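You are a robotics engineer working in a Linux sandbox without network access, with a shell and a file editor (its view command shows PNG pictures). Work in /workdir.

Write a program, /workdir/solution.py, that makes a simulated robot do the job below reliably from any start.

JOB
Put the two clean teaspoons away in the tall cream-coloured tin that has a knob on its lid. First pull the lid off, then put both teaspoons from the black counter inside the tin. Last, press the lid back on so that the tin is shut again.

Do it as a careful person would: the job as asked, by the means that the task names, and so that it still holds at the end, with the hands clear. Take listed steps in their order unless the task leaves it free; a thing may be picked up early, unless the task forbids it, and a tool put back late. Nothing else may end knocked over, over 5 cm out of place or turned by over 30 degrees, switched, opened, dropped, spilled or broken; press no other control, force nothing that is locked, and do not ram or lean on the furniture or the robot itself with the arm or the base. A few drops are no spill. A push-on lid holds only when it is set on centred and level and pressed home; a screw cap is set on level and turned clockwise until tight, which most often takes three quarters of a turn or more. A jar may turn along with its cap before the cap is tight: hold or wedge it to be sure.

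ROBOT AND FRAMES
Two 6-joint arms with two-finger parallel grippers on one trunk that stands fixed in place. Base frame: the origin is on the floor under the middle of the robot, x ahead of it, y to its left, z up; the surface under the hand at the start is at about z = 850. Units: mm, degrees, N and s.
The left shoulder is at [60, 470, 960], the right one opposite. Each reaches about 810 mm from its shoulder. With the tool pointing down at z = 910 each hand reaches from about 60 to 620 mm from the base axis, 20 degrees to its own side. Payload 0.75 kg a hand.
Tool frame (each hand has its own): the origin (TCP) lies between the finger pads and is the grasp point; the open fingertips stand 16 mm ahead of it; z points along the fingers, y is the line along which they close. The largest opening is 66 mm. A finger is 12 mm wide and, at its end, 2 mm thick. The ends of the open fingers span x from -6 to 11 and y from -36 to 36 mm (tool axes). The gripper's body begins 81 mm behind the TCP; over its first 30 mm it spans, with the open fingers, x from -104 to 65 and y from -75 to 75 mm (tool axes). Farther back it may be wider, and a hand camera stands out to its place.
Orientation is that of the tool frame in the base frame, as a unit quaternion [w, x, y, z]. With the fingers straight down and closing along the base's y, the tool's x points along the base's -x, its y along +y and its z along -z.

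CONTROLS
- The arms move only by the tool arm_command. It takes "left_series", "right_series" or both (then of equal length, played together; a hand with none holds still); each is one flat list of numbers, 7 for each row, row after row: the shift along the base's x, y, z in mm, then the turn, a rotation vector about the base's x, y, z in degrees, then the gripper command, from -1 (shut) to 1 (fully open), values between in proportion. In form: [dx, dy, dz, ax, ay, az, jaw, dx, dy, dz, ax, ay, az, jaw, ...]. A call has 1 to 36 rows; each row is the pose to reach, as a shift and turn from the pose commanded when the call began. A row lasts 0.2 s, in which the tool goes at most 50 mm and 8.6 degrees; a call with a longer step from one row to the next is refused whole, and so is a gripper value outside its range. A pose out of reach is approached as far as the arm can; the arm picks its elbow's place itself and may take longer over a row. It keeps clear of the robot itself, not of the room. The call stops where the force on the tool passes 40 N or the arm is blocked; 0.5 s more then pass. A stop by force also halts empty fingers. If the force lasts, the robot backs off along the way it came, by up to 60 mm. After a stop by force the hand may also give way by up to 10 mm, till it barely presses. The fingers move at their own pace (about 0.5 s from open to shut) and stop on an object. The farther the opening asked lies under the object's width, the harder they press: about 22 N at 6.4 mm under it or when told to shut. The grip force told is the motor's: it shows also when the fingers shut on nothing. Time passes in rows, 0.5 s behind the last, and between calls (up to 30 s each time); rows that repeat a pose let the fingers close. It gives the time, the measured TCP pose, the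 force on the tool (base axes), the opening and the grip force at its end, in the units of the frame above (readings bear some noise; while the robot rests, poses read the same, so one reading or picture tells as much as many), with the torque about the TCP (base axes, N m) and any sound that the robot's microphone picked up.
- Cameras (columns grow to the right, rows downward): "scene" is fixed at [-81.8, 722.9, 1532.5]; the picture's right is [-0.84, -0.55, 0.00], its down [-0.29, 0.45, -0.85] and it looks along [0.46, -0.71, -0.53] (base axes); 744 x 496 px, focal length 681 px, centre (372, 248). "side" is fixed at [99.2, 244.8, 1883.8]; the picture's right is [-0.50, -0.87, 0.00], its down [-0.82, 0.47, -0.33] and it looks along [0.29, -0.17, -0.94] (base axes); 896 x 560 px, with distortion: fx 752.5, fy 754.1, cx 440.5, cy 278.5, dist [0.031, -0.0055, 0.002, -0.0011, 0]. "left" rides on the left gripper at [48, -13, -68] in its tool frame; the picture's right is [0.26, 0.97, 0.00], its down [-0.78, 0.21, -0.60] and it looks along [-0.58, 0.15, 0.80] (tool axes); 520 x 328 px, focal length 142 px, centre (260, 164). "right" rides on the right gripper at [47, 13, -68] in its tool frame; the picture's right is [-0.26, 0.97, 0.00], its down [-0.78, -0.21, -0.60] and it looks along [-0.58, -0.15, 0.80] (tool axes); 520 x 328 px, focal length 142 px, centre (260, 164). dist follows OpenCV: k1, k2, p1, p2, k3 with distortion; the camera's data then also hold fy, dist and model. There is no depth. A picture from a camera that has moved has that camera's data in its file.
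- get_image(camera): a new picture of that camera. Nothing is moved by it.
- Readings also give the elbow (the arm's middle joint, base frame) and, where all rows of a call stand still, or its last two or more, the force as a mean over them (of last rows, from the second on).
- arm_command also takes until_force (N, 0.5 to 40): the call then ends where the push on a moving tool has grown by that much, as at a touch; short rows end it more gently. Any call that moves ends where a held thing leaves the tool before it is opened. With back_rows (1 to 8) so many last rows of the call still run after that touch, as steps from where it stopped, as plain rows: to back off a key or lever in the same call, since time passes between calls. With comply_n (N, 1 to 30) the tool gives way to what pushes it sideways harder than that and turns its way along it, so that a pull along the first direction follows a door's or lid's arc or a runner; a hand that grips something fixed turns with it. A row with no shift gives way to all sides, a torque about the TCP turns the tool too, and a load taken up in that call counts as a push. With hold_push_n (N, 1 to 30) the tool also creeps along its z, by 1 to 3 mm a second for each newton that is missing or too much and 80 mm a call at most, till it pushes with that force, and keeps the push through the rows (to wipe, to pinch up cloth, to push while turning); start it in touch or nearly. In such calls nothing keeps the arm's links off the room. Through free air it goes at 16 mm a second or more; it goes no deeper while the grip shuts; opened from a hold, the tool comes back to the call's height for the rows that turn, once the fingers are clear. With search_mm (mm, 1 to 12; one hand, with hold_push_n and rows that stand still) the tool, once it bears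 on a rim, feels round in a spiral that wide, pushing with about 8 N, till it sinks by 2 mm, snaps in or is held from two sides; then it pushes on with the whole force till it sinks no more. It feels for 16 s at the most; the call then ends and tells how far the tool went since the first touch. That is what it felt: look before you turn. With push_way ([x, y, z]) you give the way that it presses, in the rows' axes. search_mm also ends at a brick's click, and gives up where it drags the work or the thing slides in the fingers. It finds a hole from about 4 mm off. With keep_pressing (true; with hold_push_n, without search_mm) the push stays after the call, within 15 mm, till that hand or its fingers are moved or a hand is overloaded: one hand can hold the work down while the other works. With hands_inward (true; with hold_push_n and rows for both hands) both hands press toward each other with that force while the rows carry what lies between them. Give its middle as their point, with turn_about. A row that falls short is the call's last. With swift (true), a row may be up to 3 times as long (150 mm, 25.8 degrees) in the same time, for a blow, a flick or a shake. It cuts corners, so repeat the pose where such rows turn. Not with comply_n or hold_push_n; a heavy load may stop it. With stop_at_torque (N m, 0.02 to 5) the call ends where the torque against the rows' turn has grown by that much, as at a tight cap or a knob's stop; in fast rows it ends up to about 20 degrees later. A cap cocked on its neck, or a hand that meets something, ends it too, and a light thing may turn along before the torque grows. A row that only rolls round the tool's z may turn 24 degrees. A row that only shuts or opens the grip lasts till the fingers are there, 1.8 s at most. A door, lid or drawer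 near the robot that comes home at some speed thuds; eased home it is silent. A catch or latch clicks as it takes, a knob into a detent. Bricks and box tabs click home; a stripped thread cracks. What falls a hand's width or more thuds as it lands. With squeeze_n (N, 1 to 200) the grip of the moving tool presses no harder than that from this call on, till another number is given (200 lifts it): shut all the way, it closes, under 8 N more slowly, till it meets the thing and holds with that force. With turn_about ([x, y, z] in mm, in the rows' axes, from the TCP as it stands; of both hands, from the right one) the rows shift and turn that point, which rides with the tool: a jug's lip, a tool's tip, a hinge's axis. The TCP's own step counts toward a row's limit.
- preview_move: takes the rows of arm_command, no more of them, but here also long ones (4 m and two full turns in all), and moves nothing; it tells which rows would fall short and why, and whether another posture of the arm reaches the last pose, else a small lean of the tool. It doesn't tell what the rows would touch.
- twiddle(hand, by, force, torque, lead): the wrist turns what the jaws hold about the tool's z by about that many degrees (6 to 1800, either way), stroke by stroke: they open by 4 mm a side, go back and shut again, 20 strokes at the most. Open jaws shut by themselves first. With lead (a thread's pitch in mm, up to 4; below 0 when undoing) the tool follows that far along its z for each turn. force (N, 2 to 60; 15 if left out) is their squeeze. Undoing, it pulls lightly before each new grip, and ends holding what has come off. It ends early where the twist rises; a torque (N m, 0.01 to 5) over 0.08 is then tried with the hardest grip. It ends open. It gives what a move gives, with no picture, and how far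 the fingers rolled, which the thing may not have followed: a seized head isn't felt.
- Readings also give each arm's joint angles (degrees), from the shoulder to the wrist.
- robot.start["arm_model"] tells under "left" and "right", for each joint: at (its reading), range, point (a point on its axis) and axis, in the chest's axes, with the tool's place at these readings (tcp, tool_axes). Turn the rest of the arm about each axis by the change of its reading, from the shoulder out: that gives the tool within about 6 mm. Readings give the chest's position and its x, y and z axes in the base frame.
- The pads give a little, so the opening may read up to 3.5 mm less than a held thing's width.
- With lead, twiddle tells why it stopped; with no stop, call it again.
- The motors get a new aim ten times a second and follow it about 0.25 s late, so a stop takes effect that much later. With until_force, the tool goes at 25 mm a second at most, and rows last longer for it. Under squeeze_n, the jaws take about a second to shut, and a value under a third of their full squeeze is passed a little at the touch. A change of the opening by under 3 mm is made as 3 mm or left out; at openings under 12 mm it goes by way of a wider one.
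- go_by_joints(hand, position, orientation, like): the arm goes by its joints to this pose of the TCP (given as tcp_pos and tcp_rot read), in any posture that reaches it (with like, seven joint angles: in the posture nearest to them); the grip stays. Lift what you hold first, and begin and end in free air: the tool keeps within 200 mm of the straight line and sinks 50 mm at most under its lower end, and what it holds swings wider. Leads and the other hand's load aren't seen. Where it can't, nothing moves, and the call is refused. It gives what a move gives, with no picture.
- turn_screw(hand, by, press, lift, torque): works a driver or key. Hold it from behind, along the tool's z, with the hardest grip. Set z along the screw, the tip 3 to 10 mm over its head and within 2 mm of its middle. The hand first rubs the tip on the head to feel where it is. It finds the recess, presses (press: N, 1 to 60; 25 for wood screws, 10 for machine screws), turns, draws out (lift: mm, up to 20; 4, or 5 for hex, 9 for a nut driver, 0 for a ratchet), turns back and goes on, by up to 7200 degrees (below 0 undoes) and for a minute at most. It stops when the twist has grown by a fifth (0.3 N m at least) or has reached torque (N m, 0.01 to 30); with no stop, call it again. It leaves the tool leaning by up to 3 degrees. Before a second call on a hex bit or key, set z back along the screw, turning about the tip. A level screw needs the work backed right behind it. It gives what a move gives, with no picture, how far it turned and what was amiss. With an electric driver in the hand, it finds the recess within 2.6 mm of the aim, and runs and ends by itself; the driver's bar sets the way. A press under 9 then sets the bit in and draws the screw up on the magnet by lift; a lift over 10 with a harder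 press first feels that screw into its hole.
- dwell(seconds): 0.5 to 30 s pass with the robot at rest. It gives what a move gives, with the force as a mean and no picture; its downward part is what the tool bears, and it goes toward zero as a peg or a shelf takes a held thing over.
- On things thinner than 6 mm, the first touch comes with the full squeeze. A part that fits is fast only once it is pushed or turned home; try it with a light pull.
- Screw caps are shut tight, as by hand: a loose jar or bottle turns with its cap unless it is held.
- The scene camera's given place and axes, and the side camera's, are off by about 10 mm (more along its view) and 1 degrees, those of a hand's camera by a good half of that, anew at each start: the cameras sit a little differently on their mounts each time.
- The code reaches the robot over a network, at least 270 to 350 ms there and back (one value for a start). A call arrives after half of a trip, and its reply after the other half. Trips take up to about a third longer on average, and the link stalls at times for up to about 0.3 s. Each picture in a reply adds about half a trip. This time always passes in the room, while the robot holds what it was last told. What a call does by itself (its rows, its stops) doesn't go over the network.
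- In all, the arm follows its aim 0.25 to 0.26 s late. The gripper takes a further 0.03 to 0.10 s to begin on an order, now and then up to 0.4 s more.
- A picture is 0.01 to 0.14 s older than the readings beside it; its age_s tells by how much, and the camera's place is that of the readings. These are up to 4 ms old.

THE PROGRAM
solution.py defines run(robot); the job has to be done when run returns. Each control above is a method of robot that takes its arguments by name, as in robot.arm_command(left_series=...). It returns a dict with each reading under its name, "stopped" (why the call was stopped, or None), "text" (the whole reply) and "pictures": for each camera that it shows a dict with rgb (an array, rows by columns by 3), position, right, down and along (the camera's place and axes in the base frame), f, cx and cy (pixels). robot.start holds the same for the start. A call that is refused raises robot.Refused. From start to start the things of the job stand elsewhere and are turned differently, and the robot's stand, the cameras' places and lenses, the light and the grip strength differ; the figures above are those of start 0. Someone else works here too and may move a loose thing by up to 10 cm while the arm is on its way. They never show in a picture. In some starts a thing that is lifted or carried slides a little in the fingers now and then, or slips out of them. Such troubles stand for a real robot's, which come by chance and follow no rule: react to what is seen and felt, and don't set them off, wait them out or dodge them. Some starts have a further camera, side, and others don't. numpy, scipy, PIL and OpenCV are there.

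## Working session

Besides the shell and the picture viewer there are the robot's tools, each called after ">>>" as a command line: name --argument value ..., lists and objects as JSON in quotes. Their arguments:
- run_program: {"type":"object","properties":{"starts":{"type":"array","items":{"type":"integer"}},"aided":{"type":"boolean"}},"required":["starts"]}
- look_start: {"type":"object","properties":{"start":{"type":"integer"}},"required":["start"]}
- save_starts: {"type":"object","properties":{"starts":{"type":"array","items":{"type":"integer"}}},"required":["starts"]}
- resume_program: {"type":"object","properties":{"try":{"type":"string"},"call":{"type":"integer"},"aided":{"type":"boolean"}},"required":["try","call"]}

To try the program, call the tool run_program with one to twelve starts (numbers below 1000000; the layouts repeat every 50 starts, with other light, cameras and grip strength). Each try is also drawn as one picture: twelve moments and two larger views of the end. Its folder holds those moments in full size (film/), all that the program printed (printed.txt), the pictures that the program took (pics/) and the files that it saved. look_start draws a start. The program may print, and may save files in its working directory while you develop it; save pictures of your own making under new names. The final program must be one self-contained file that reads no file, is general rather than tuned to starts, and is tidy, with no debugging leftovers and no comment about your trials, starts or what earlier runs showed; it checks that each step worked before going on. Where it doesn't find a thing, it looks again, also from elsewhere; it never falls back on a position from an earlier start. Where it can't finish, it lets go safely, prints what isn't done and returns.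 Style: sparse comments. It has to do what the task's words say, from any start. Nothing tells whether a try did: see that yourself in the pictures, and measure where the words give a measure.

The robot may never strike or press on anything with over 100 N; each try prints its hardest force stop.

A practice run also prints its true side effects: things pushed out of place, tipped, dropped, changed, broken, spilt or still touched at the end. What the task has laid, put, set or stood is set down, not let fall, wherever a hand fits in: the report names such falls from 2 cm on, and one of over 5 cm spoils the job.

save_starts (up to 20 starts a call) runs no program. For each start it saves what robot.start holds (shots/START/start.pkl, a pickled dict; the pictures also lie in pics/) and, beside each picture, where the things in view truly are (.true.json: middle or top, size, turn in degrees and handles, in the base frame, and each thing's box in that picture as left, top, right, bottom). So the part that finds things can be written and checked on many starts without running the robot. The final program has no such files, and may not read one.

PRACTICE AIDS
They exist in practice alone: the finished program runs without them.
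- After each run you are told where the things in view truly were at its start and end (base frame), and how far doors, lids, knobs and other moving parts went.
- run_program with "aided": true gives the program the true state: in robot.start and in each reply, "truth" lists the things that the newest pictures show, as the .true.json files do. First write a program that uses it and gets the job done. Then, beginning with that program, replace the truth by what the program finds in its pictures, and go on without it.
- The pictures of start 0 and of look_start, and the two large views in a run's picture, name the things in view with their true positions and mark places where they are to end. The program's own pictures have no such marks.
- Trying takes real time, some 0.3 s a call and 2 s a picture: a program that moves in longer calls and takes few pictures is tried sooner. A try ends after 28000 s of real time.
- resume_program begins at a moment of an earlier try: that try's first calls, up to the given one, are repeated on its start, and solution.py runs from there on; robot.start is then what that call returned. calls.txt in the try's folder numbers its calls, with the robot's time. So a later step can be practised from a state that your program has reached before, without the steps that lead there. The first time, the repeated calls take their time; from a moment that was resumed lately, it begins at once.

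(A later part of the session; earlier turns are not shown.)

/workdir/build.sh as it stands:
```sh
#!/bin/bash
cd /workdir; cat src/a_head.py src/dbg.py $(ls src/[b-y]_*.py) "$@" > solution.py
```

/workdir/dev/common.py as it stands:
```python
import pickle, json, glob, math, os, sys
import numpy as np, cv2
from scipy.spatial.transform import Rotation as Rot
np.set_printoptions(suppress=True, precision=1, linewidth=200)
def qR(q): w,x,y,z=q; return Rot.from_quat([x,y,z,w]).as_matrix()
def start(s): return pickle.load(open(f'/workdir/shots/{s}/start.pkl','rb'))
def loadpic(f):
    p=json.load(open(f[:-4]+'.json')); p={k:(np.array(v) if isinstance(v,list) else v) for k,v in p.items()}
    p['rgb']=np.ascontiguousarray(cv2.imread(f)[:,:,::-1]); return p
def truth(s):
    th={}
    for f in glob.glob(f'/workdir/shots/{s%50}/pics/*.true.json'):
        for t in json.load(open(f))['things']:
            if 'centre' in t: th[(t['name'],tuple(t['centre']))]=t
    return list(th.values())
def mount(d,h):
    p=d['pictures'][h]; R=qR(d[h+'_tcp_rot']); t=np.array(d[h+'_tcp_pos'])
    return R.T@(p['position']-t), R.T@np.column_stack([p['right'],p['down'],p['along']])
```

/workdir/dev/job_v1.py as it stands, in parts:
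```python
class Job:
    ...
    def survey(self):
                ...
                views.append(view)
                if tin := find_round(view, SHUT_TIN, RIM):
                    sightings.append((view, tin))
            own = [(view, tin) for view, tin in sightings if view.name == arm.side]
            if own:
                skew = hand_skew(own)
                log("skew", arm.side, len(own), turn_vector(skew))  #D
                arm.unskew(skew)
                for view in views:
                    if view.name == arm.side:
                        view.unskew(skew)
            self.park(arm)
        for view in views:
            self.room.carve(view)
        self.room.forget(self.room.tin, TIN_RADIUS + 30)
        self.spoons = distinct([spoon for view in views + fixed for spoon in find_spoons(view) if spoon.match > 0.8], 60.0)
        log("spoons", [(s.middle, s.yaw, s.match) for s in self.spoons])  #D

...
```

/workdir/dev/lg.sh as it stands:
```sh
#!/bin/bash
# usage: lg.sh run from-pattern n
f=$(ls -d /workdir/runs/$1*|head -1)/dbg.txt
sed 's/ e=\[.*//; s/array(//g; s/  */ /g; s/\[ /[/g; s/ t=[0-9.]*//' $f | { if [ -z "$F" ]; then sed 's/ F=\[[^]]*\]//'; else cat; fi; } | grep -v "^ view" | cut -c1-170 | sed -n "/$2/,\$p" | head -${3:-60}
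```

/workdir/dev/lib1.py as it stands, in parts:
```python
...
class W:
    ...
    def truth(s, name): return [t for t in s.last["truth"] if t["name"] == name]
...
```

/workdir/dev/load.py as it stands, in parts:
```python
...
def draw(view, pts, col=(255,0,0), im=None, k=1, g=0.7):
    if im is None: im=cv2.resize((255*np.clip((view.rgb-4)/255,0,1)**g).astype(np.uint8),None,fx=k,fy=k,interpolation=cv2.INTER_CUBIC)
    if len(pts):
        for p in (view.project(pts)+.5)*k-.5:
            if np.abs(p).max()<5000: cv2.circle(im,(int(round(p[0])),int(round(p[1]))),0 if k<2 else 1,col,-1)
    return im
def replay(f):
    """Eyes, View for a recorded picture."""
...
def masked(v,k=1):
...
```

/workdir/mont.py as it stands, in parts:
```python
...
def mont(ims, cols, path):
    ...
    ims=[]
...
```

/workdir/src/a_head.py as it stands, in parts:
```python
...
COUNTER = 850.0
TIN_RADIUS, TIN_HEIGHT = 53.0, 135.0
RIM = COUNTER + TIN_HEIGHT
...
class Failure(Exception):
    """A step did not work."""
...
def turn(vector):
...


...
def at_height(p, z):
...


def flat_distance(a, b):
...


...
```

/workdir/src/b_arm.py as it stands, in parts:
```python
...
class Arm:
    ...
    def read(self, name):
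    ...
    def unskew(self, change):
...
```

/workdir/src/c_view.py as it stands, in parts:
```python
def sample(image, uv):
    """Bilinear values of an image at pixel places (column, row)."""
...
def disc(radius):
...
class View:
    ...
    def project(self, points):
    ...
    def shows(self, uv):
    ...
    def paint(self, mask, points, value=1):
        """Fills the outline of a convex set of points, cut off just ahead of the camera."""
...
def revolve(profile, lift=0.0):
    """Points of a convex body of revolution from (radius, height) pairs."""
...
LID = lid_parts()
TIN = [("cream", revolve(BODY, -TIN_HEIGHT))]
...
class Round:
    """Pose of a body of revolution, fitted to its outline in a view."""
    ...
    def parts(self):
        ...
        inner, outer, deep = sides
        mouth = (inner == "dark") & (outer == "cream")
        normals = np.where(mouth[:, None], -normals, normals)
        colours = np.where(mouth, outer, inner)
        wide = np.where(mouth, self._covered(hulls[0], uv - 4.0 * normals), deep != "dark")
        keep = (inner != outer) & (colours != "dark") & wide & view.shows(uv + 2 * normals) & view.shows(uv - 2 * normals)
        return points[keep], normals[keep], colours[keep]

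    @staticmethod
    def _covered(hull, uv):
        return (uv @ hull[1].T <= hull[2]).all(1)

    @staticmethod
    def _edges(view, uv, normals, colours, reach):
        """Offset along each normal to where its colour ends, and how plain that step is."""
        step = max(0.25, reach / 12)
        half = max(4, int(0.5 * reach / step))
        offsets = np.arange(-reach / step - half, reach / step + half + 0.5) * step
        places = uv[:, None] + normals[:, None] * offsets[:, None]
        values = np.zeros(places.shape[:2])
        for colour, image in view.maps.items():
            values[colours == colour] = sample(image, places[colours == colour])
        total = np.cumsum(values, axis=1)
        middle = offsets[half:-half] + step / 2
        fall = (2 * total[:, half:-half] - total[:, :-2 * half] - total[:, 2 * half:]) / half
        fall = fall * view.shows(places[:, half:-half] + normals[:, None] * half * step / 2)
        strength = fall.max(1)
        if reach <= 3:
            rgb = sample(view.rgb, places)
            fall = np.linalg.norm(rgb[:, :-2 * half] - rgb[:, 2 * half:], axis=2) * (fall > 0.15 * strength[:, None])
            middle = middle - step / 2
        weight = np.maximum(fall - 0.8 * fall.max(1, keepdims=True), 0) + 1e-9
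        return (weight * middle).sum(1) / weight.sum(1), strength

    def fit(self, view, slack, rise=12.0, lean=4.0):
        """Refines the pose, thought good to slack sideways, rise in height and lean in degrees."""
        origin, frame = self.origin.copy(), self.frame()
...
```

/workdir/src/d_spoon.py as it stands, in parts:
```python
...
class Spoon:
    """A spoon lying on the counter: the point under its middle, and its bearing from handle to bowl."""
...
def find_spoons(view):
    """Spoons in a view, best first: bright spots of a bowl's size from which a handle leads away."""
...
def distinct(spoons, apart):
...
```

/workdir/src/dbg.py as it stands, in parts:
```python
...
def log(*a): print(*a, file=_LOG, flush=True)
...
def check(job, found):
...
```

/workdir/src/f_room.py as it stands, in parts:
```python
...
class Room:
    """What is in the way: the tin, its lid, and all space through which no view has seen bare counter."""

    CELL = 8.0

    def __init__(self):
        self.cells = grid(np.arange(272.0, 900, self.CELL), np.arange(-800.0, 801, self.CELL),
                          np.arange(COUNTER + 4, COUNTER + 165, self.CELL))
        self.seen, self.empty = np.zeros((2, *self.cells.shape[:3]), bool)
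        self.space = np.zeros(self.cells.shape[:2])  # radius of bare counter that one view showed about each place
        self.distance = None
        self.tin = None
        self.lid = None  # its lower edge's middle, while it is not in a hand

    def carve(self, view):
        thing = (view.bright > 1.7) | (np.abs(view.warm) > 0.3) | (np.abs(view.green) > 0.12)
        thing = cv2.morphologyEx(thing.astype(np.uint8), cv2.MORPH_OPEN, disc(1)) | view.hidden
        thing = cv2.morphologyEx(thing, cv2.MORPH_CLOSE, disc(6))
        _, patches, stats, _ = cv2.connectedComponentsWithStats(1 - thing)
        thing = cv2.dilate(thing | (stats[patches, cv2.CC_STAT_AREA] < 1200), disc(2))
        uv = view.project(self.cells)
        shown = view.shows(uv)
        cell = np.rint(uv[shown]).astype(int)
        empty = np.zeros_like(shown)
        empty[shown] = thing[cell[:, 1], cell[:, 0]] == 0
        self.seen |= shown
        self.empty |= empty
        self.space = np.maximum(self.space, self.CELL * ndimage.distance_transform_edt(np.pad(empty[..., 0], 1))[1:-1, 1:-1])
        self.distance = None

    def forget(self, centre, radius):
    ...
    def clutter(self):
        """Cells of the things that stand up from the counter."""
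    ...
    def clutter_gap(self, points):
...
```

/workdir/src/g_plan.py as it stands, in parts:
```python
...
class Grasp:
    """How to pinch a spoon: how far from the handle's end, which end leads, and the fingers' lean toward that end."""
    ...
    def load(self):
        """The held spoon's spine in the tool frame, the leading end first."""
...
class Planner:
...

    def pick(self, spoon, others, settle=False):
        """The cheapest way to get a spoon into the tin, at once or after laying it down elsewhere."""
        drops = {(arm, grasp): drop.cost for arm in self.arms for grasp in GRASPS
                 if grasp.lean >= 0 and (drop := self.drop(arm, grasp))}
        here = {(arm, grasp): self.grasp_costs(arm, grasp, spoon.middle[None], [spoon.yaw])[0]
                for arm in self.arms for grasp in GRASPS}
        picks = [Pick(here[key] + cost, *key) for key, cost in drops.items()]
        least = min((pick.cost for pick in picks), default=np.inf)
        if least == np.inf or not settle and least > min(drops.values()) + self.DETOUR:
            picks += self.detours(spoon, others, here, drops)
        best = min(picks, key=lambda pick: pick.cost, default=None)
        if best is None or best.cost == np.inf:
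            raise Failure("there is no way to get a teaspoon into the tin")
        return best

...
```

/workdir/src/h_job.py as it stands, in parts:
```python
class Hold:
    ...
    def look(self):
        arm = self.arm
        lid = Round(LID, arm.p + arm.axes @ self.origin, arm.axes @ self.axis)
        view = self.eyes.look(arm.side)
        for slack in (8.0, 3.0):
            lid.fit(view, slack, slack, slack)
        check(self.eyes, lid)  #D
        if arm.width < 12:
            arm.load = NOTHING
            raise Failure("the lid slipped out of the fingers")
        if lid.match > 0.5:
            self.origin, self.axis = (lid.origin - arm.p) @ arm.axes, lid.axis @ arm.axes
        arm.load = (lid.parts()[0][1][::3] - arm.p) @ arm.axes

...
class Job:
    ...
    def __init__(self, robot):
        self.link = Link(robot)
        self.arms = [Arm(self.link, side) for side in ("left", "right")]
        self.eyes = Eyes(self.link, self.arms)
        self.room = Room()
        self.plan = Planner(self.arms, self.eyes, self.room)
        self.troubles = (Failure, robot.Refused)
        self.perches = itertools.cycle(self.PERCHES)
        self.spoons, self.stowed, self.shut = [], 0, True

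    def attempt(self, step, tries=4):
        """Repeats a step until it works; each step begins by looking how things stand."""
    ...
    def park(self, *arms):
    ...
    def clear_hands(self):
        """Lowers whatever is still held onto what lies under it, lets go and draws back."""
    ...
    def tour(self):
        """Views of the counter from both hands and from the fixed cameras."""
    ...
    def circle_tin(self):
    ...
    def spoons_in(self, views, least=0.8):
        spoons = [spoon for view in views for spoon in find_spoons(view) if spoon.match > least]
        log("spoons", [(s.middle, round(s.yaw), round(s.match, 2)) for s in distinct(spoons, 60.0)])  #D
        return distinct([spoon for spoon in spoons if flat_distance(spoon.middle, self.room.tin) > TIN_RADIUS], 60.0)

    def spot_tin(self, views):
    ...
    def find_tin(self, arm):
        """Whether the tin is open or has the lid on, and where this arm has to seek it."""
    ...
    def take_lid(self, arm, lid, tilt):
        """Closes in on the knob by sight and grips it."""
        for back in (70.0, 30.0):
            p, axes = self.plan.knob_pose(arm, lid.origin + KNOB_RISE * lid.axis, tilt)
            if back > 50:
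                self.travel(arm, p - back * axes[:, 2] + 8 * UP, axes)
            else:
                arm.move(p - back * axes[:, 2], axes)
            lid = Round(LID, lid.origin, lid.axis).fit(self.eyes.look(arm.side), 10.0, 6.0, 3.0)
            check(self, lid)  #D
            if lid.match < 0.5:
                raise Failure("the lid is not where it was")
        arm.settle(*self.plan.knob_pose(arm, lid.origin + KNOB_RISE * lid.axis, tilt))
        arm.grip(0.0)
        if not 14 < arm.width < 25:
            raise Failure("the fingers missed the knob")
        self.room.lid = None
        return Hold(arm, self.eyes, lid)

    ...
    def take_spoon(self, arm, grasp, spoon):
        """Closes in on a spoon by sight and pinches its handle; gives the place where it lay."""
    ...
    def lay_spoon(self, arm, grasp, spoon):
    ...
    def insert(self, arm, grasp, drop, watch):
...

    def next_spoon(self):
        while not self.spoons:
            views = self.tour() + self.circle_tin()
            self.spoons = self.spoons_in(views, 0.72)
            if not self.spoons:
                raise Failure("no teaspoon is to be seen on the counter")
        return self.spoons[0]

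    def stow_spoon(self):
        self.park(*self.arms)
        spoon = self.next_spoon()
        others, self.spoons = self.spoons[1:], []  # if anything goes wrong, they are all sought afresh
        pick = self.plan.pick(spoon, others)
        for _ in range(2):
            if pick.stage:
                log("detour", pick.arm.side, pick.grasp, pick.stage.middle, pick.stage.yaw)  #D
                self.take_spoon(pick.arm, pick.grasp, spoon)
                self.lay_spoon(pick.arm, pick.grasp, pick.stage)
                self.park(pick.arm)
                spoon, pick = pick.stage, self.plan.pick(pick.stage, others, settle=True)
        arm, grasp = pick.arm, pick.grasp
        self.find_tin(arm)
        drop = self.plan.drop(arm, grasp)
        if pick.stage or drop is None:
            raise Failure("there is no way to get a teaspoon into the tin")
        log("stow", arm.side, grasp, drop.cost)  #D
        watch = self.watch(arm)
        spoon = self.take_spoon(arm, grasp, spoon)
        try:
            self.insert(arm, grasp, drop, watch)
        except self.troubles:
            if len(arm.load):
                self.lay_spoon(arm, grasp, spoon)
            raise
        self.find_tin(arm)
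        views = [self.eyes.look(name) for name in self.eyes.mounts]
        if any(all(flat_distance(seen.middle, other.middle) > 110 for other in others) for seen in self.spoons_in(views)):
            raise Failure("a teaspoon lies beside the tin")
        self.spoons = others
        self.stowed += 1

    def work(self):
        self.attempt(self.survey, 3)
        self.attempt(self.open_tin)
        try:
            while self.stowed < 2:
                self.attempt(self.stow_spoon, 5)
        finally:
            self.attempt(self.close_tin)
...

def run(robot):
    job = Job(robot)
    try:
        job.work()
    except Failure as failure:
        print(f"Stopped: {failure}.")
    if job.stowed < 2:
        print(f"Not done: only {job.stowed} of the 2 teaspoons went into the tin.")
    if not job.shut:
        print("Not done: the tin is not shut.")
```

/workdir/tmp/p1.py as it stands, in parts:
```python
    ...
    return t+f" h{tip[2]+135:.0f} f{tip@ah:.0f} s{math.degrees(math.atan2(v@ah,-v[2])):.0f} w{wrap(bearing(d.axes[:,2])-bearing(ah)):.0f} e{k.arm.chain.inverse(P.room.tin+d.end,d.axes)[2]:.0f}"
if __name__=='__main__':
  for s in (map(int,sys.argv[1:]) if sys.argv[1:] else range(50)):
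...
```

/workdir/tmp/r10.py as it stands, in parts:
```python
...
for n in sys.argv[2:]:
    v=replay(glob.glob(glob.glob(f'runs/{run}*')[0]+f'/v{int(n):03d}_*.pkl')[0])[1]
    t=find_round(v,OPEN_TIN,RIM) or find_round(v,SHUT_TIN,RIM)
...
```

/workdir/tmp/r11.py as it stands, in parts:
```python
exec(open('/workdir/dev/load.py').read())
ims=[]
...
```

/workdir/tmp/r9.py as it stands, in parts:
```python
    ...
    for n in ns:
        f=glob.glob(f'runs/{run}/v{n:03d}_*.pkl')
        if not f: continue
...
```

View /workdir/tmp/s.png

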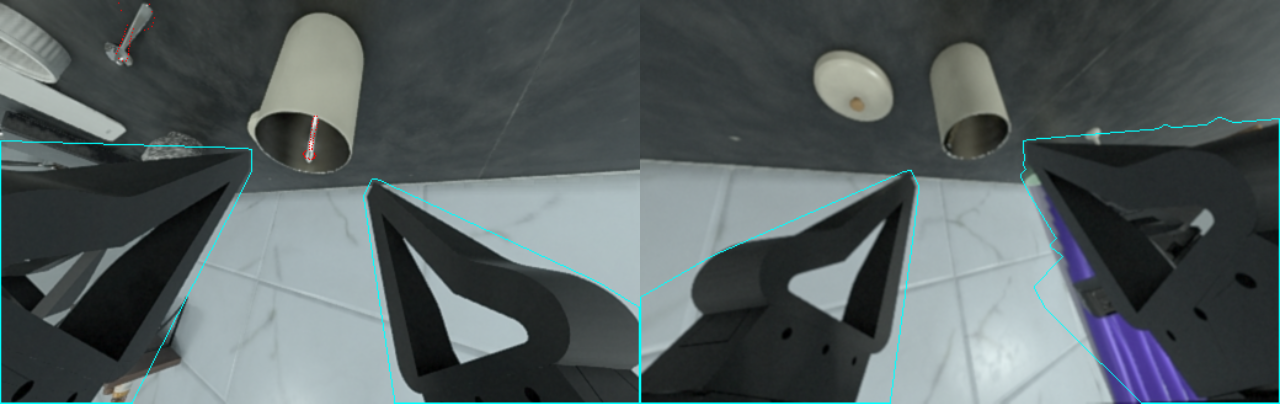

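```bash
cd /workdir; python3 - <<'E'
s=open('src/h_job.py').read()
def rep(a,b):
    global s
    assert s.count(a)==1,(a,s.count(a)); s=s.replace(a,b)
rep('''        spoons = [spoon for view in views for spoon in find_spoons(view) if spoon.match > least]
        log("spoons", [(s.middle, round(s.yaw), round(s.match, 2)) for s in distinct(spoons, 60.0)])  #D
        return distinct([spoon for spoon in spoons if flat_distance(spoon.middle, self.room.tin) > TIN_RADIUS], 60.0)
''','''        for view in views:
            view.paint(view.hidden, self.room.tin + 1.06 * TIN[0][1])
        spoons = distinct([spoon for view in views for spoon in find_spoons(view) if spoon.match > least], 60.0)
        log("spoons", [(s.middle, round(s.yaw), round(s.match, 2)) for s in spoons])  #D
        return spoons
''')
rep('''            lid = Round(LID, lid.origin, lid.axis).fit(self.eyes.look(arm.side), 10.0, 6.0, 3.0)
            check(self, lid)  #D
            if lid.match < 0.5:
''','''            view = self.eyes.look(arm.side)
            lid = Round(LID, lid.origin, lid.axis).fit(view, 10.0, 6.0, 3.0)
            check(self, lid)  #D
            if lid.match < 0.35 or sample(view.maps["wood"], view.project(lid.parts()[-1][1].mean(0)[None]))[0] < 0.3:
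''')
rep("if lid.match > 0.5:","if lid.match > 0.4:")
a=s.index('    def next_spoon'); b=s.index('def run(')
s=s[:a]+'''    def stow_spoon(self):
        self.park(*self.arms)
        if self.unsure or not self.spoons:
            self.spoons = self.spoons_in(self.tour() + self.circle_tin(), 0.72)
        if not self.spoons:
            if self.stowed < 2:
                raise Failure("no teaspoon is to be seen on the counter")
            return
        self.unsure = True
        spoon, *others = self.spoons
        pick = self.plan.pick(spoon, others)
        while pick.stage:
            log("detour", pick.arm.side, pick.grasp, pick.stage.middle, pick.stage.yaw)  #D
            self.take_spoon(pick.arm, pick.grasp, spoon)
            self.lay_spoon(pick.arm, pick.grasp, pick.stage)
            self.park(pick.arm)
            spoon, pick = pick.stage, self.plan.pick(pick.stage, others, detour=False)
        arm, grasp = pick.arm, pick.grasp
        self.find_tin(arm)
        drop = self.plan.drop(arm, grasp)
        if drop is None:
            raise Failure("the tin is out of reach with a teaspoon")
        log("stow", arm.side, grasp, drop.cost)  #D
        watch = self.watch(arm)
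        spoon = self.take_spoon(arm, grasp, spoon)
        try:
            self.insert(arm, grasp, drop, watch)
        except self.troubles:
            if len(arm.load):
                self.lay_spoon(arm, grasp, spoon)
            elif flat_distance(arm.p, self.room.tin + drop.end) < 60:
                self.stowed += 1
            raise
        self.stowed += 1
        self.find_tin(arm)
        self.spoons = distinct(others + self.spoons_in([self.eyes.look(side) for side in self.eyes.mounts]), 60.0)
        self.unsure = len(self.spoons) > len(others)

    def work(self):
        self.attempt(self.survey, 3)
        self.attempt(self.open_tin)
        try:
            for _ in range(5):
                if self.spoons or self.stowed < 2:
                    self.attempt(self.stow_spoon, 5)
        finally:
            self.attempt(self.close_tin)
            self.clear_hands()


'''+s[b:]
rep('''    if job.stowed < 2:
        print(f"Not done: only {job.stowed} of the 2 teaspoons went into the tin.")''','''    if job.spoons or job.stowed < 2:
        print("Not done: the teaspoons are not both in the tin.")''')
rep('''        self.spoons, self.stowed, self.shut = [], 0, True
''','''        self.spoons, self.unsure = [], False  # those on the counter, and whether they have to be sought afresh
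        self.stowed, self.shut = 0, True
''')
open('src/h_job.py','w').write(s)
s=open('src/g_plan.py').read()
rep("def pick(self, spoon, others, settle=False):","def pick(self, spoon, others, detour=True):")
rep('''        least = min((pick.cost for pick in picks), default=np.inf)
        if least == np.inf or not settle and least > min(drops.values()) + self.DETOUR:
''','''        if detour and drops and min(pick.cost for pick in picks) > min(drops.values()) + self.DETOUR:
''')
open('src/g_plan.py','w').write(s)
E
sed -i 's/        while pick.stage:/        if pick.stage:/' src/h_job.py
cat > dev/sum.sh <<'E'
#!/bin/bash
# usage: sum.sh run  -> key lines of each start
for d in /workdir/runs/$1*; do echo "== $(basename $d)"; grep -h "${2:-^detour\|TROUBLE\|LIDERR\|held spoon\|^stow\|!!\|tight}" $d/dbg.txt | sed 's/array(//g; s/  */ /g; s/\[ /[/g; s/Grasp(station=//; s/bowl_first=//; s/lean=//; s/held spoon \[[^]]*\]//; s/(the readings are.*//; s/None//g; s/near,side,up//; s/\(\.[0-9]\)[0-9]\+/\1/g' | cut -c1-130; done
E
chmod +x dev/sum.sh; ./build.sh
```

```text
(no output)
```

>>> run_program --starts '[100,117,125,133]' --aided true

```text
start 100: the program ran to its end; ended at 347 s after 189 calls; force stops 0; side effects: none; picture: runs/028_start100/film.png
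truly, at the start (base frame, mm): tea canister middle [448.0, -19.0, 917.0], turned -178.0 degrees; teaspoon middle [410.0, 200.0, 857.0], turned -90.0 degrees; teaspoon middle [430.0, -190.0, 857.0], turned -90.0 degrees; lid middle [448.0, -19.0, 993.0], turned -178.0 degrees; can of tomatoes middle [330.0, 0.0, 905.0], turned -90.0 degrees; ramekin middle [350.0, -360.0, 873.0], turned -90.0 degrees
truly, at the end (base frame, mm): tea canister middle [447.0, -20.0, 917.0], turned -179.0 degrees; teaspoon middle [457.0, -29.0, 916.0], turned 127.0 degrees; teaspoon middle [445.0, -19.0, 906.0], turned 40.0 degrees; ramekin middle [350.0, -360.0, 873.0], turned -90.0 degrees; kitchen scale middle [390.0, -580.0, 859.0], turned -90.0 degrees; mortar middle [598.0, -412.0, 895.0], turned -90.0 degrees; kitchen scale tare button middle [304.0, -635.0, 869.0], slid to -0.0 (shut 0.0, open 2.0); pestle middle [620.0, -620.0, 869.0], turned -65.0 degrees
truly, parts that move: kitchen scale tare button slides from 0 (shut) to 2 (open) mm: -0 at the start, -0 to -0 on the way, -0 at the end

start 117: the program ran to its end; ended at 518 s after 262 calls; force stops 0; side effects: none; picture: runs/028_start117/film.png
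truly, at the start (base frame, mm): tea canister middle [645.0, 152.0, 917.0], turned -150.0 degrees; teaspoon middle [460.0, 250.0, 857.0], turned -90.0 degrees; teaspoon middle [480.0, -140.0, 857.0], turned -90.0 degrees; kitchen scale tare button middle [354.0, -585.0, 869.0], slid to -0.0 (shut 0.0, open 2.0); can of tomatoes middle [380.0, 50.0, 905.0], turned -90.0 degrees; kitchen scale middle [440.0, -530.0, 859.0], turned -90.0 degrees; ramekin middle [400.0, -310.0, 873.0], turned -90.0 degrees; lid middle [645.0, 152.0, 993.0], turned -150.0 degrees; mortar middle [648.0, -362.0, 895.0], turned -90.0 degrees
truly, at the end (base frame, mm): tea canister middle [648.0, 157.0, 917.0], turned -148.0 degrees; teaspoon middle [645.0, 154.0, 906.0], turned 139.0 degrees; teaspoon middle [480.0, -140.0, 857.0], turned -90.0 degrees; kitchen scale middle [440.0, -530.0, 859.0], turned -90.0 degrees; kitchen scale tare button middle [354.0, -585.0, 869.0], slid to -0.0 (shut 0.0, open 2.0); ramekin middle [400.0, -310.0, 873.0], turned -90.0 degrees; garlic bulb middle [619.0, 569.0, 877.0], turned -90.0 degrees; garlic skin middle [608.0, 567.0, 866.0], turned -90.0 degrees; garlic skin middle [613.0, 556.0, 866.0], turned -90.0 degrees; mortar middle [648.0, -362.0, 895.0], turned -90.0 degrees; garlic skin middle [628.0, 557.0, 866.0], turned -90.0 degrees; garlic skin middle [629.0, 574.0, 866.0], turned -90.0 degrees; pestle middle [670.0, -570.0, 869.0], turned -65.0 degrees; lid middle [648.0, 157.0, 993.0], turned -150.0 degrees
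truly, parts that move: kitchen scale tare button slides from 0 (shut) to 2 (open) mm: -0 at the start, -0 to -0 on the way, -0 at the end; dial turns from 0 (shut) to 355 (open) degrees: 0 at the start, 0 to 0 on the way, 0 at the end
  trouble: stow_spoon 109 there is no way to get a teaspoon into the tin
  trouble: stow_spoon 137 there is no way to get a teaspoon into the tin
  trouble: stow_spoon 165 there is no way to get a teaspoon into the tin
  trouble: stow_spoon 193 there is no way to get a teaspoon into the tin
  trouble: stow_spoon 221 there is no way to get a teaspoon into the tin
Stopped: there is no way to get a teaspoon into the tin.
Not done: the teaspoons are not both in the tin.

start 125: the program ran to its end; ended at 426 s after 222 calls; force stops 1, the hardest at 40 N; side effects: mortar was pushed out of place; picture: runs/028_start125/film.png
truly, at the start (base frame, mm): tea canister middle [570.0, -145.0, 917.0], turned 10.0 degrees; teaspoon middle [460.0, 200.0, 857.0], turned -90.0 degrees; teaspoon middle [480.0, -190.0, 857.0], turned -90.0 degrees; lid middle [570.0, -145.0, 993.0], turned 10.0 degrees; can of tomatoes middle [380.0, 0.0, 905.0], turned -90.0 degrees; ramekin middle [400.0, -360.0, 873.0], turned -90.0 degrees; garlic skin middle [608.0, 516.0, 866.0], turned -90.0 degrees
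truly, at the end (base frame, mm): tea canister middle [570.0, -146.0, 917.0], turned 10.0 degrees; teaspoon middle [571.0, -122.0, 919.0], turned -63.0 degrees; teaspoon middle [570.0, -147.0, 906.0], turned 39.0 degrees; ramekin middle [400.0, -360.0, 873.0], turned -90.0 degrees; kitchen scale middle [440.0, -580.0, 859.0], turned -90.0 degrees; kitchen scale tare button middle [354.0, -635.0, 869.0], slid to -0.0 (shut 0.0, open 2.0); mortar middle [610.0, -433.0, 895.0], turned -149.0 degrees; pestle middle [670.0, -620.0, 869.0], turned -65.0 degrees
truly, parts that move: kitchen scale tare button slides from 0 (shut) to 2 (open) mm: -0 at the start, -0 to -0 on the way, -0 at the end
  trouble: close_tin 159 the fingers missed the knob
  trouble: close_tin 173 the tin is not where it was
  trouble: close_tin 195 the fingers missed the knob
  trouble: close_tin 218 the fingers missed the knob
Stopped: the fingers missed the knob.
Not done: the tin is not shut.

start 133: the program ran to its end; ended at 605 s after 308 calls; force stops 0; side effects: none; picture: runs/028_start133/film.png
truly, at the start (base frame, mm): tea canister middle [657.0, -155.0, 917.0], turned 98.0 degrees; teaspoon middle [510.0, 150.0, 857.0], turned -90.0 degrees; teaspoon middle [530.0, -240.0, 857.0], turned -90.0 degrees; can of tomatoes middle [430.0, -50.0, 905.0], turned -90.0 degrees; ramekin middle [450.0, -410.0, 873.0], turned -90.0 degrees; lid middle [657.0, -155.0, 993.0], turned 98.0 degrees
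truly, at the end (base frame, mm): tea canister middle [657.0, -155.0, 917.0], turned 98.0 degrees; teaspoon middle [660.0, -134.0, 918.0], turned -145.0 degrees; teaspoon middle [673.0, -148.0, 918.0], turned -161.0 degrees; ramekin middle [450.0, -410.0, 873.0], turned -90.0 degrees; kitchen scale middle [490.0, -630.0, 859.0], turned -90.0 degrees; kitchen scale tare button middle [404.0, -685.0, 869.0], slid to -0.0 (shut 0.0, open 2.0); garlic bulb middle [669.0, 469.0, 877.0], turned -90.0 degrees; garlic skin middle [658.0, 466.0, 866.0], turned -90.0 degrees; garlic skin middle [663.0, 455.0, 866.0], turned -90.0 degrees; garlic skin middle [665.0, 476.0, 866.0], turned -90.0 degrees; mortar middle [706.0, -476.0, 895.0], turned -89.0 degrees; garlic skin middle [679.0, 457.0, 866.0], turned -90.0 degrees; garlic skin middle [679.0, 474.0, 866.0], turned -90.0 degrees; lid middle [669.0, -338.0, 873.0], turned -43.0 degrees
truly, parts that move: kitchen scale tare button slides from 0 (shut) to 2 (open) mm: -0 at the start, -0 to -0 on the way, -0 at the end; dial turns from 0 (shut) to 355 (open) degrees: 0 at the start, 0 to 0 on the way, 0 at the end
  trouble: stow_spoon 88 a teaspoon is not where it was
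  trouble: close_tin 219 the lid is nowhere to be seen
  trouble: close_tin 255 the lid is nowhere to be seen
  trouble: close_tin 268 the lid is not where it was
  trouble: close_tin 306 the lid is nowhere to be seen
Stopped: the lid is nowhere to be seen.
Not done: the tin is not shut.
```

```bash
cd /workdir; dev/sum.sh 028 | head -60; cat > tmp/r12.py <<'E'
exec(open('/workdir/dev/load.py').read())
ims=[]
for run in sys.argv[1:]:
    d=glob.glob(f'runs/{run}*')[0]; R=Room(); V=[]
    sk={l.split()[1]:np.array(l.split('[')[1].strip(']\n').split(),float) for l in open(d+'/dbg.txt') if l.startswith('skew')}
    for f in sorted(glob.glob(d+'/v*.pkl'))[:12]:
        v=replay(f)[1]
        if v.tool is None: continue
        v.unskew(turn(sk[v.name])); R.carve(v); V.append(v)
    H=R.clutter().sum(2)*8; im=np.zeros((*H.shape,3),np.uint8); im[...,1]=np.clip(R.space*1.2,0,150); im[R.space>=88,2]=255; im[H>0]=np.stack([255+0*H,255-H*1.5,0*H],-1)[H>0]
    ims.append(cv2.resize(im[::-1,::-1],None,fx=4,fy=4,interpolation=cv2.INTER_NEAREST))
    if len(sys.argv)==2: ims+= [masked(v) for v in V if v.name=='right']
mont(ims,3 if len(sys.argv)==2 else 2,'tmp/s.png')
E
python3 tmp/r12.py 028_start125
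```

```text
== 028_start100
 !! pop 
stow left 45, True, 24) 34.3
 =  tilt 72 tip [0.4 -0.6 16.5] ('relerr', [-0.3, -0.9, 1.5]), 74)
 =  tilt 72 tip [-13.2 18. -77.6] ('relerr', [-0.8, -0.9, 1.5]), 74)
stow right 68, False, 12) 76.4
 =  tilt 65 tip [0.3 -0.6 16. ] ('relerr', [2.7, 8. , -3.1]), 68)
 =  tilt 65 tip [-14.4 -17. -52.1] ('relerr', [2.2, 8.5, -3.2]), 68)
 = LIDERR  4.5 3.4 2.5 tilt 12
 !! snap 
== 028_start117
 !! pop 
stow left 45, True, 12) 37.2
 =  tilt 64 tip [-6.6 3. 16.8] ('relerr', [2.2, -0.9, -3.4]), 66)
 =  tilt 65 tip [-19. 9.8 -78.5] ('relerr', [3. , 1.8, -3.5]), 66)
TROUBLE stow_spoon there is no way to get a teaspoon into the tin
TROUBLE stow_spoon there is no way to get a teaspoon into the tin
TROUBLE stow_spoon there is no way to get a teaspoon into the tin
TROUBLE stow_spoon there is no way to get a teaspoon into the tin
TROUBLE stow_spoon there is no way to get a teaspoon into the tin
 = LIDERR  -0.2 -4.1 -0.5 tilt 12
 !! snap 
== 028_start125
 !! pop 
 tight route -0.2
stow left 45, True, 24) 59.7
 =  tilt 65 tip [-0.3 3.7 18.5] ('relerr', [-3.8, -11. , 0.5]), 119)
 =  tilt 65 tip [10.1 -16.5 -49.7] ('relerr', [-4.3, -11.1, 2.3]), 119)
stow right 80, False, 24) 67.6
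 =  tilt 65 tip [0.5 -1.8 16.4] ('relerr', [2.7, 3.9, -2.7]), 63)
 =  tilt 65 tip [-23.2 -17.6 -64.2] ('relerr', [3.8, 2.8, -3.1]), 63)
TROUBLE close_tin the fingers missed the knob
TROUBLE close_tin the tin is not where it was
TROUBLE close_tin the fingers missed the knob
 !!  stopped in row 1 (right hand): the force on the tool passed its limit at 40 N 
TROUBLE close_tin the fingers missed the knob
== 028_start133
 !! pop 
stow left 38, True, 36) 158.0
TROUBLE stow_spoon a teaspoon is not where it was
stow right 80, True, 0) 60.9
 =  tilt 57 tip [1.5 -0.7 15.6] ('relerr', [5.9, -1.8, -3. ]), 61)
 =  tilt 57 tip [-18.2 -11.5 -38. ] ('relerr', [6.9, -1.6, -1.5]), 61)
stow left 38, True, 36) 155.6
 =  tilt 44 tip [2.1 5. 17.4] ('relerr', [-4.7, -13.2, 7.4]), 137)
 =  tilt 44 tip [9.2 -10.2 -34.3] ('relerr', [-5.1, -14.4, 8. ]), 137)
TROUBLE close_tin the lid is nowhere to be seen
TROUBLE close_tin the lid is nowhere to be seen
TROUBLE close_tin the lid is not where it was
TROUBLE close_tin the lid is nowhere to be seen
```

View /workdir/tmp/s.png

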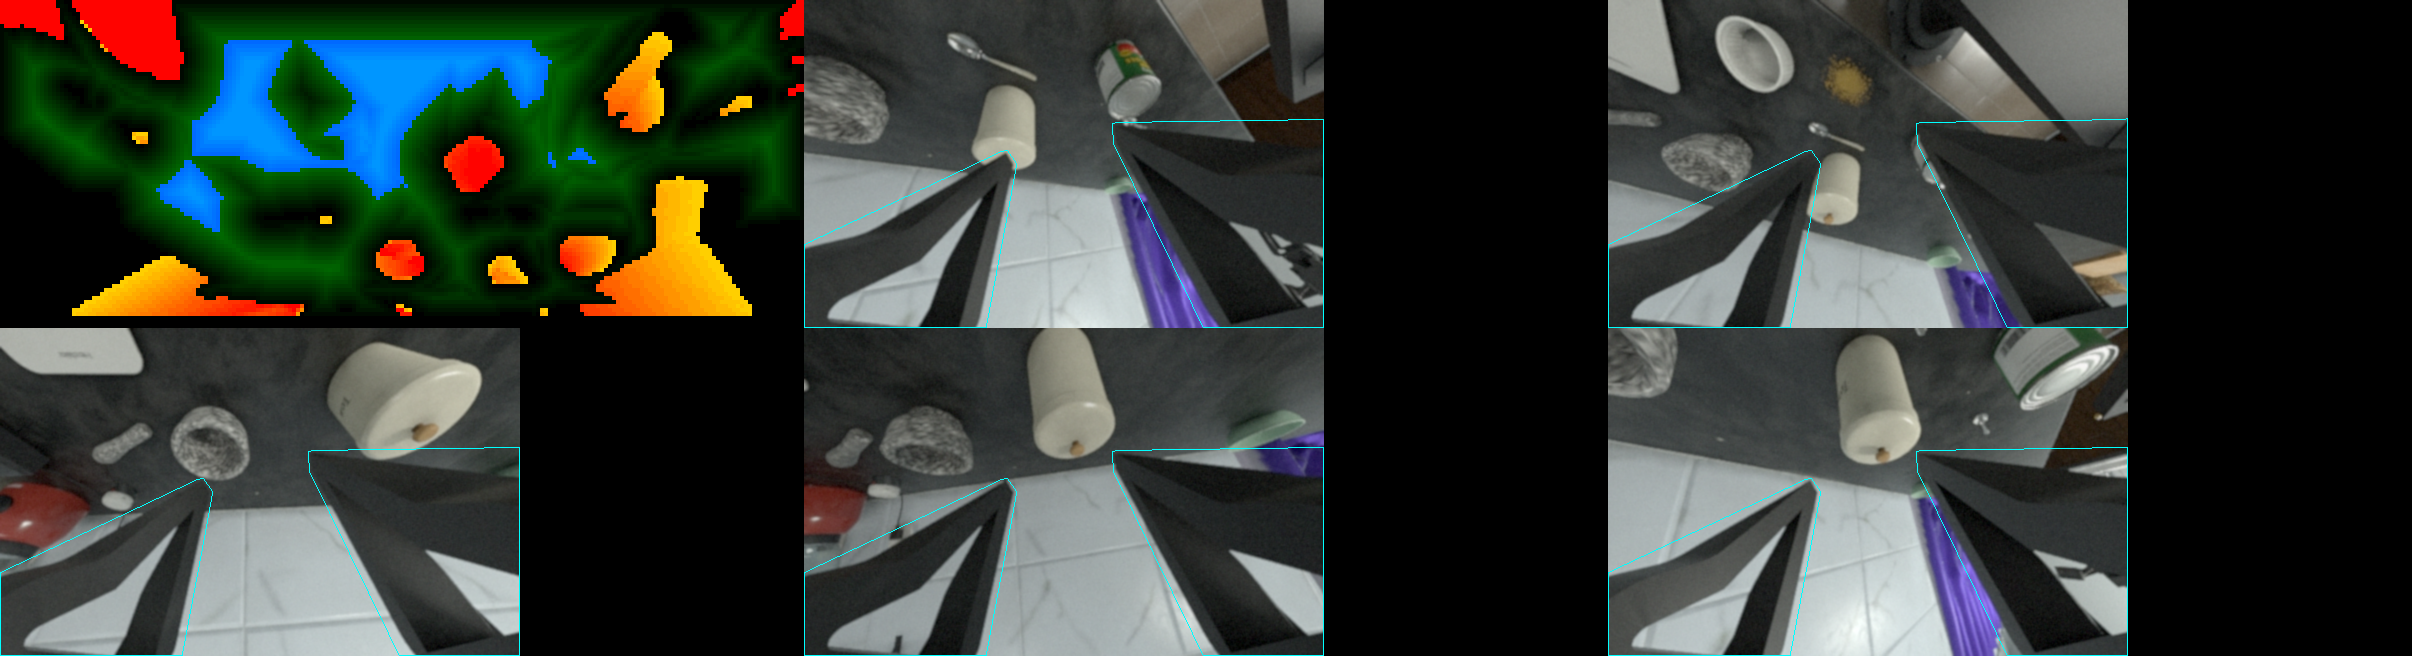

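```bash
cd /workdir; dev/lg.sh 028_start125 'pop' 22 | cut -c1-110; echo ...; dev/lg.sh 028_start125 '^\[15[3-9]\]' 9| cut -c1-110;  grep -B8 "TROUBLE close" runs/028_start125/dbg.txt | grep view | head -4 | tr '\n' ' '; echo; dev/lg.sh 028_start133 'pop' 16| cut -c1-110 | tail -n 12
```

```text
 !! pop None
[56] r grip p=[571.7 -150.2 1014.3] err=None tilt=48.1 w=19.7
 = lid [572.3 -149.5 969.7] [1.8 0.1] 0.53 119 ('err', [2.3, -2.5, -1.3]), 0)
[58] r move p=[571.4 -150.6 1047.3] err=[-0.3 -0.4 -5. ] tilt=47.3 w=19.7
 drift [0.2 -2.6 0. ] 1.0 1.0 69
 = lid [571.4 -150.2 1002.5] [3.4 0.9] 0.56 120 ('err', [1.4, -3.2, -2.5]), 1)
 tight route -0.2798531538772977
[61] r travel p=[702.7 -273.9 929.9] err=[0.2 -1.2 0.1] tilt=49.2 w=19.7
 = lid [704.4 -273.4 885.5] [-0. -0.3] 0.55 117 ('err', [2.4, -3.4, -0.5]), 1)
[63] r move p=[702.8 -273.3 905.4] err=[-0.9 -0.7 -3. ] tilt=47.2 w=19.7
[64] r move p=[703.9 -273.1 901.3] err=[0.2 -0.5 2.9] tilt=47.7 w=19.7
[65] r move p=[704.4 -272.9 901.3] err=[0.7 -0.3 5.9] tilt=48.0 w=19.7
[66] r relax p=[704.4 -272.9 901.2] err=None tilt=48.0 w=19.7
[67] r grip p=[704.4 -273.2 900.9] err=None tilt=48.1 w=66.0
[68] r move p=[666.9 -283.9 951.3] err=[-1.9 0.1 -3. ] tilt=47.8 w=66.0
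[69] r travel p=[492. -214.6 1079.6] err=[-1.8 -0.6 1.7] tilt=36.1 w=66.0
 = tea [569.2 -151.3 985.6] [1.3 0.4] 1.0 147 ('err', [-0.8, -5.3, 1.1]), 0)
[71] r travel p=[614.3 -313.5 1000.1] err=[-0.4 0.4 -1.7] tilt=36.2 w=66.0
 = lid [704.7 -275. 848. ] [-0. -0.8] 0.92 146 ('err', [-0.3, -4. , -2. ]), 0)
[73] l travel p=[390.6 468.5 1150.8] err=[0.6 -1.5 0.8] tilt=20.2 w=66.0
[74] r travel p=[390.1 -470.4 1151.7] err=[0.1 -0.4 1.7] tilt=20.1 w=66.0
[75] l travel p=[479.3 -28.5 1074.4] err=[0.4 -0.2 -3.4] tilt=43.9 w=66.0
...
[153] r move p=[686.9 -280.2 928.2] err=[2.3 1.1 17.2] tilt=49.9 w=66.0
 = lid [705. -275.9 847.2] [-1.6 -0.6] 0.87 127 ('err', [-0. , -4.9, -2.8]), 0)
[155] r move p=[708.5 -268.7 924.5] err=[4.1 7.5 34.7] tilt=51.8 w=65.5
[156] r move p=[709.3 -267.3 924.2] err=[4.9 8.9 34.4] tilt=51.7 w=65.5
[157] r move p=[709.5 -267.8 924.2] err=[5.1 8.4 34.4] tilt=51.7 w=65.3
[158] r move p=[709.3 -267.4 923.9] err=[4.9 8.8 34.1] tilt=51.6 w=65.1
[159] r grip p=[708.3 -272.8 906.1] err=None tilt=49.9 w=0.0
TROUBLE close_tin the fingers missed the knob
[160] l grip p=[455. -2. 1105.7] err=None tilt=44.0 w=66.0
  view 48 right [154]   view 51 left [170]   view 52 left [171]   view 53 right [173] 
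 drift [0.6 -0.3 0. ] 1.0 1.0 79
 = lid [656.9 -154.9 1006.7] [1. -0.1] 0.69 125 ('err', [0.9, -1.9, -0.3]), 0)
[63] r travel p=[685.8 -352.3 930.3] err=[-0.7 -0.1 0.4] tilt=48.6 w=12.6
 = lid [675.6 -346.9 880. ] [10.6 -7. ] 0.15 110 ('err', [-10.4, 18.1, -9. ]), 68)
[65] r move p=[690.3 -351.8 929.4] err=[3.8 0.4 20.5] tilt=51.1 w=10.7
[66] r move p=[691.9 -351.1 929.8] err=[5.4 1.1 30.9] tilt=52.0 w=10.5
[67] r relax p=[692.2 -350.9 930.2] err=None tilt=52.1 w=10.5
[68] r grip p=[691.4 -346.1 930.1] err=None tilt=52.1 w=65.7
[69] r move p=[652.4 -352. 980.2] err=[-0.2 1.3 -0.6] tilt=52.4 w=65.9
[70] r travel p=[581.7 -207.1 1068.7] err=[0. 0.8 -1. ] tilt=36.3 w=65.9
 = tea [655.8 -155.3 983.2] [1.3 0. ] 1.0 146 ('err', [-1.2, -0.3, -1.3]), 0)
[72] r travel p=[604.5 -378.8 994.8] err=[1.1 0.8 1.2] tilt=36.2 w=65.9
```

```bash
cd /workdir; cat > tmp/r13.py <<'E'
exec(open('/workdir/dev/load.py').read())
ims=[]
for run,n in (('028_start125',6),('028_start125',4),('028_start133',6),('028_start117',11),('028_start100',11),('027_start109',12)):
    v=replay(glob.glob(f'runs/{run}/v{n:03d}_*.pkl')[0])[1]
    L=np.log(v.bright); d=np.abs(cv2.GaussianBlur(L,(0,0),0.7)-cv2.GaussianBlur(L,(0,0),2.0))
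    t=ndimage.median_filter(d,11); base=np.median(t[(v.hidden==0)&(v.bright<1.3)&(v.bright>0.75)])
    print(run,n,base.round(4))
    im=draw(v,[]); 
    for th,c in ((2.0,(255,255,0)),(3.0,(255,0,0))):
        cs,_=cv2.findContours((t>th*base).astype(np.uint8),cv2.RETR_LIST,cv2.CHAIN_APPROX_SIMPLE); cv2.drawContours(im,cs,-1,c,1)
    ims.append(im[:200])
mont(ims,3,'tmp/s.png')
E
python3 tmp/r13.py
```

```text
028_start125 6 0.0182
028_start125 4 0.0169
028_start133 6 0.0139
028_start117 11 0.0131
028_start100 11 0.0211
027_start109 12 0.008
```

View /workdir/tmp/s.png

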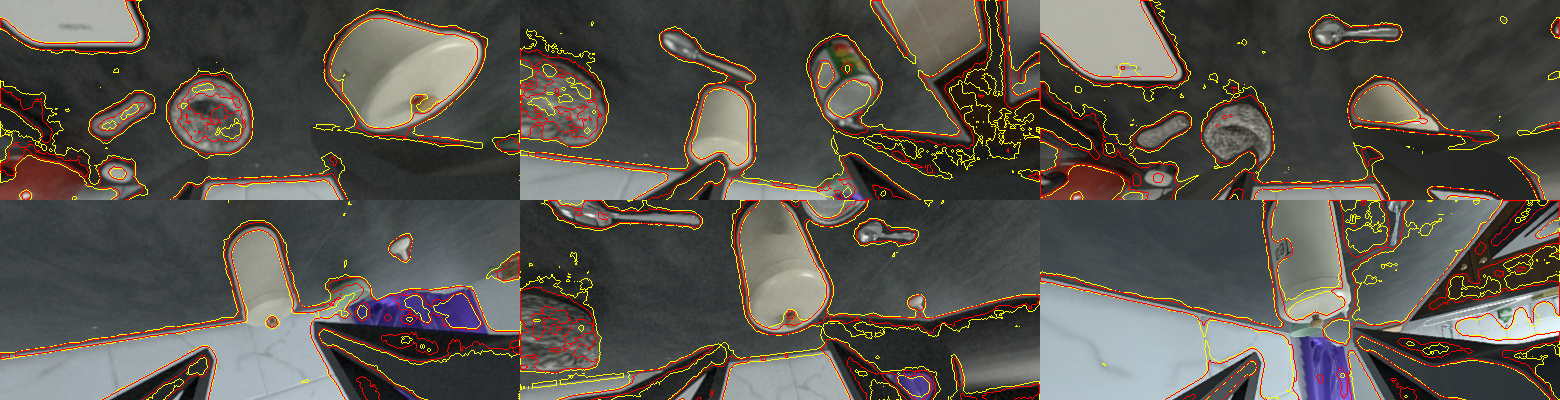

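```bash
cd /workdir; python3 - <<'E'
s=open('src/f_room.py').read()
a=s.index('    def carve'); b=s.index('        cell = np.rint(uv[shown])')
s=s[:a]+'''    @staticmethod
    def things(view):
        """The pixels that are brighter, more coloured or more speckled than the counter."""
        def solid(mask):
            mask = cv2.morphologyEx(mask.astype(np.uint8) | view.hidden, cv2.MORPH_CLOSE, disc(6))
            _, patches, stats, _ = cv2.connectedComponentsWithStats(1 - mask)
            return mask | (stats[patches, cv2.CC_STAT_AREA] < 1200)

        plain = (view.bright > 1.7) | (np.abs(view.warm) > 0.3) | (np.abs(view.green) > 0.12)
        plain = cv2.morphologyEx(plain.astype(np.uint8), cv2.MORPH_OPEN, disc(1))
        level = np.log(view.bright)
        grain = ndimage.median_filter(np.abs(cv2.GaussianBlur(level, (0, 0), 0.7) - cv2.GaussianBlur(level, (0, 0), 2.0)), 9)
        speckled = grain > 2.4 * np.median(grain[(view.hidden == 0) & (np.abs(level) < 0.27)])
        speckled = cv2.morphologyEx(speckled.astype(np.uint8), cv2.MORPH_OPEN, disc(2))
        return cv2.dilate(solid(plain), disc(2)) | cv2.erode(solid(plain | speckled), disc(2))

    def carve(self, view):
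        thing = self.things(view)
        uv = view.project(self.cells)
        shown = view.shows(uv) & (np.linalg.norm(self.cells - view.position, axis=-1) < RANGE)
'''+s[b:]
s=s.replace('''    CELL = 8.0
''','''    CELL = 8.0
    RANGE = 600.0
''').replace("< RANGE)","< self.RANGE)")
open('src/f_room.py','w').write(s)
E
cat > tmp/r12.py <<'E'
exec(open('/workdir/dev/load.py').read())
def room_of(d):
    R=Room(); V=[]; s=int(d.split('start')[1])%50; T=truth(s)
    sk={l.split()[1]:np.array(l.split('[')[1].strip(']\n').split(),float) for l in open(d+'/dbg.txt') if l.startswith('skew')}
    n=0
    for l in open(d+'/dbg.txt'):
        if l.startswith('skew'): break
        n+=l.startswith('  view')
    for f in sorted(glob.glob(d+'/v*.pkl'))[:n]:
        v=replay(f)[1]
        if v.tool is None: continue
        v.unskew(turn(sk[v.name])); R.carve(v); V.append(v)
    R.tin=at_height([t for t in T if t['name']=='tea canister'][0]['centre'],RIM); R.forget(R.tin,83)
    sp=sorted([Spoon(at_height(t['centre'],COUNTER),t['yaw']) for t in T if t['name']=='teaspoon'],key=lambda x:-x.middle[1])
    return R,V,sp
if __name__=='__main__':
  ims=[]
  for run in sys.argv[1:]:
   for d in sorted(glob.glob(f'runs/{run}*')):
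    R,V,sp=room_of(d); sh=sp[0].middle-[410,200,850]
    H=R.clutter().sum(2)*8; im=np.zeros((*H.shape,3),np.uint8); im[...,1]=np.clip(R.space*1.2,0,150); im[R.space>=88,2]=255; im[H>0]=np.stack([255+0*H,255-H*1.5,0*H],-1)[H>0]
    im=cv2.resize(im[::-1,::-1],None,fx=3,fy=3,interpolation=cv2.INTER_NEAREST); o=[]
    for c,r,h in (((330,0),37,110),((350,-360),45,46),((598,-412),60,90),((750,500),80,68)):
        c=np.array([*c,850.])+sh; g=R.clutter_gap(c+revolve([(r,h)])); g2=R.clutter_gap(c+revolve([(r+30,h)])); o.append(f'{g.mean():.0f}/{g.max():.0f}|{g2.min():.0f}')
        cv2.circle(im,(int((804-c[1])*3/8),int((900-c[0])*3/8)),int(r*3/8),(255,255,255),1)
    print(d[5:],*o); ims.append(im)
  mont(ims,3,'tmp/s.png')
E
python3 tmp/r12.py 027 028
```

```text
027_start101 4/4|12 21/56|4 12/36|4 21/52|4
027_start109 6/19|12 4/4|7 8/20|4 28/68|14
028_start100 5/7|12 7/19|4 11/29|4 22/68|4
028_start117 4/10|4 7/19|4 17/30|4 17/47|4
028_start125 4/4|12 5/14|4 10/25|4 36/110|4
028_start133 4/4|7 4/4|14 10/29|4 25/50|32
```

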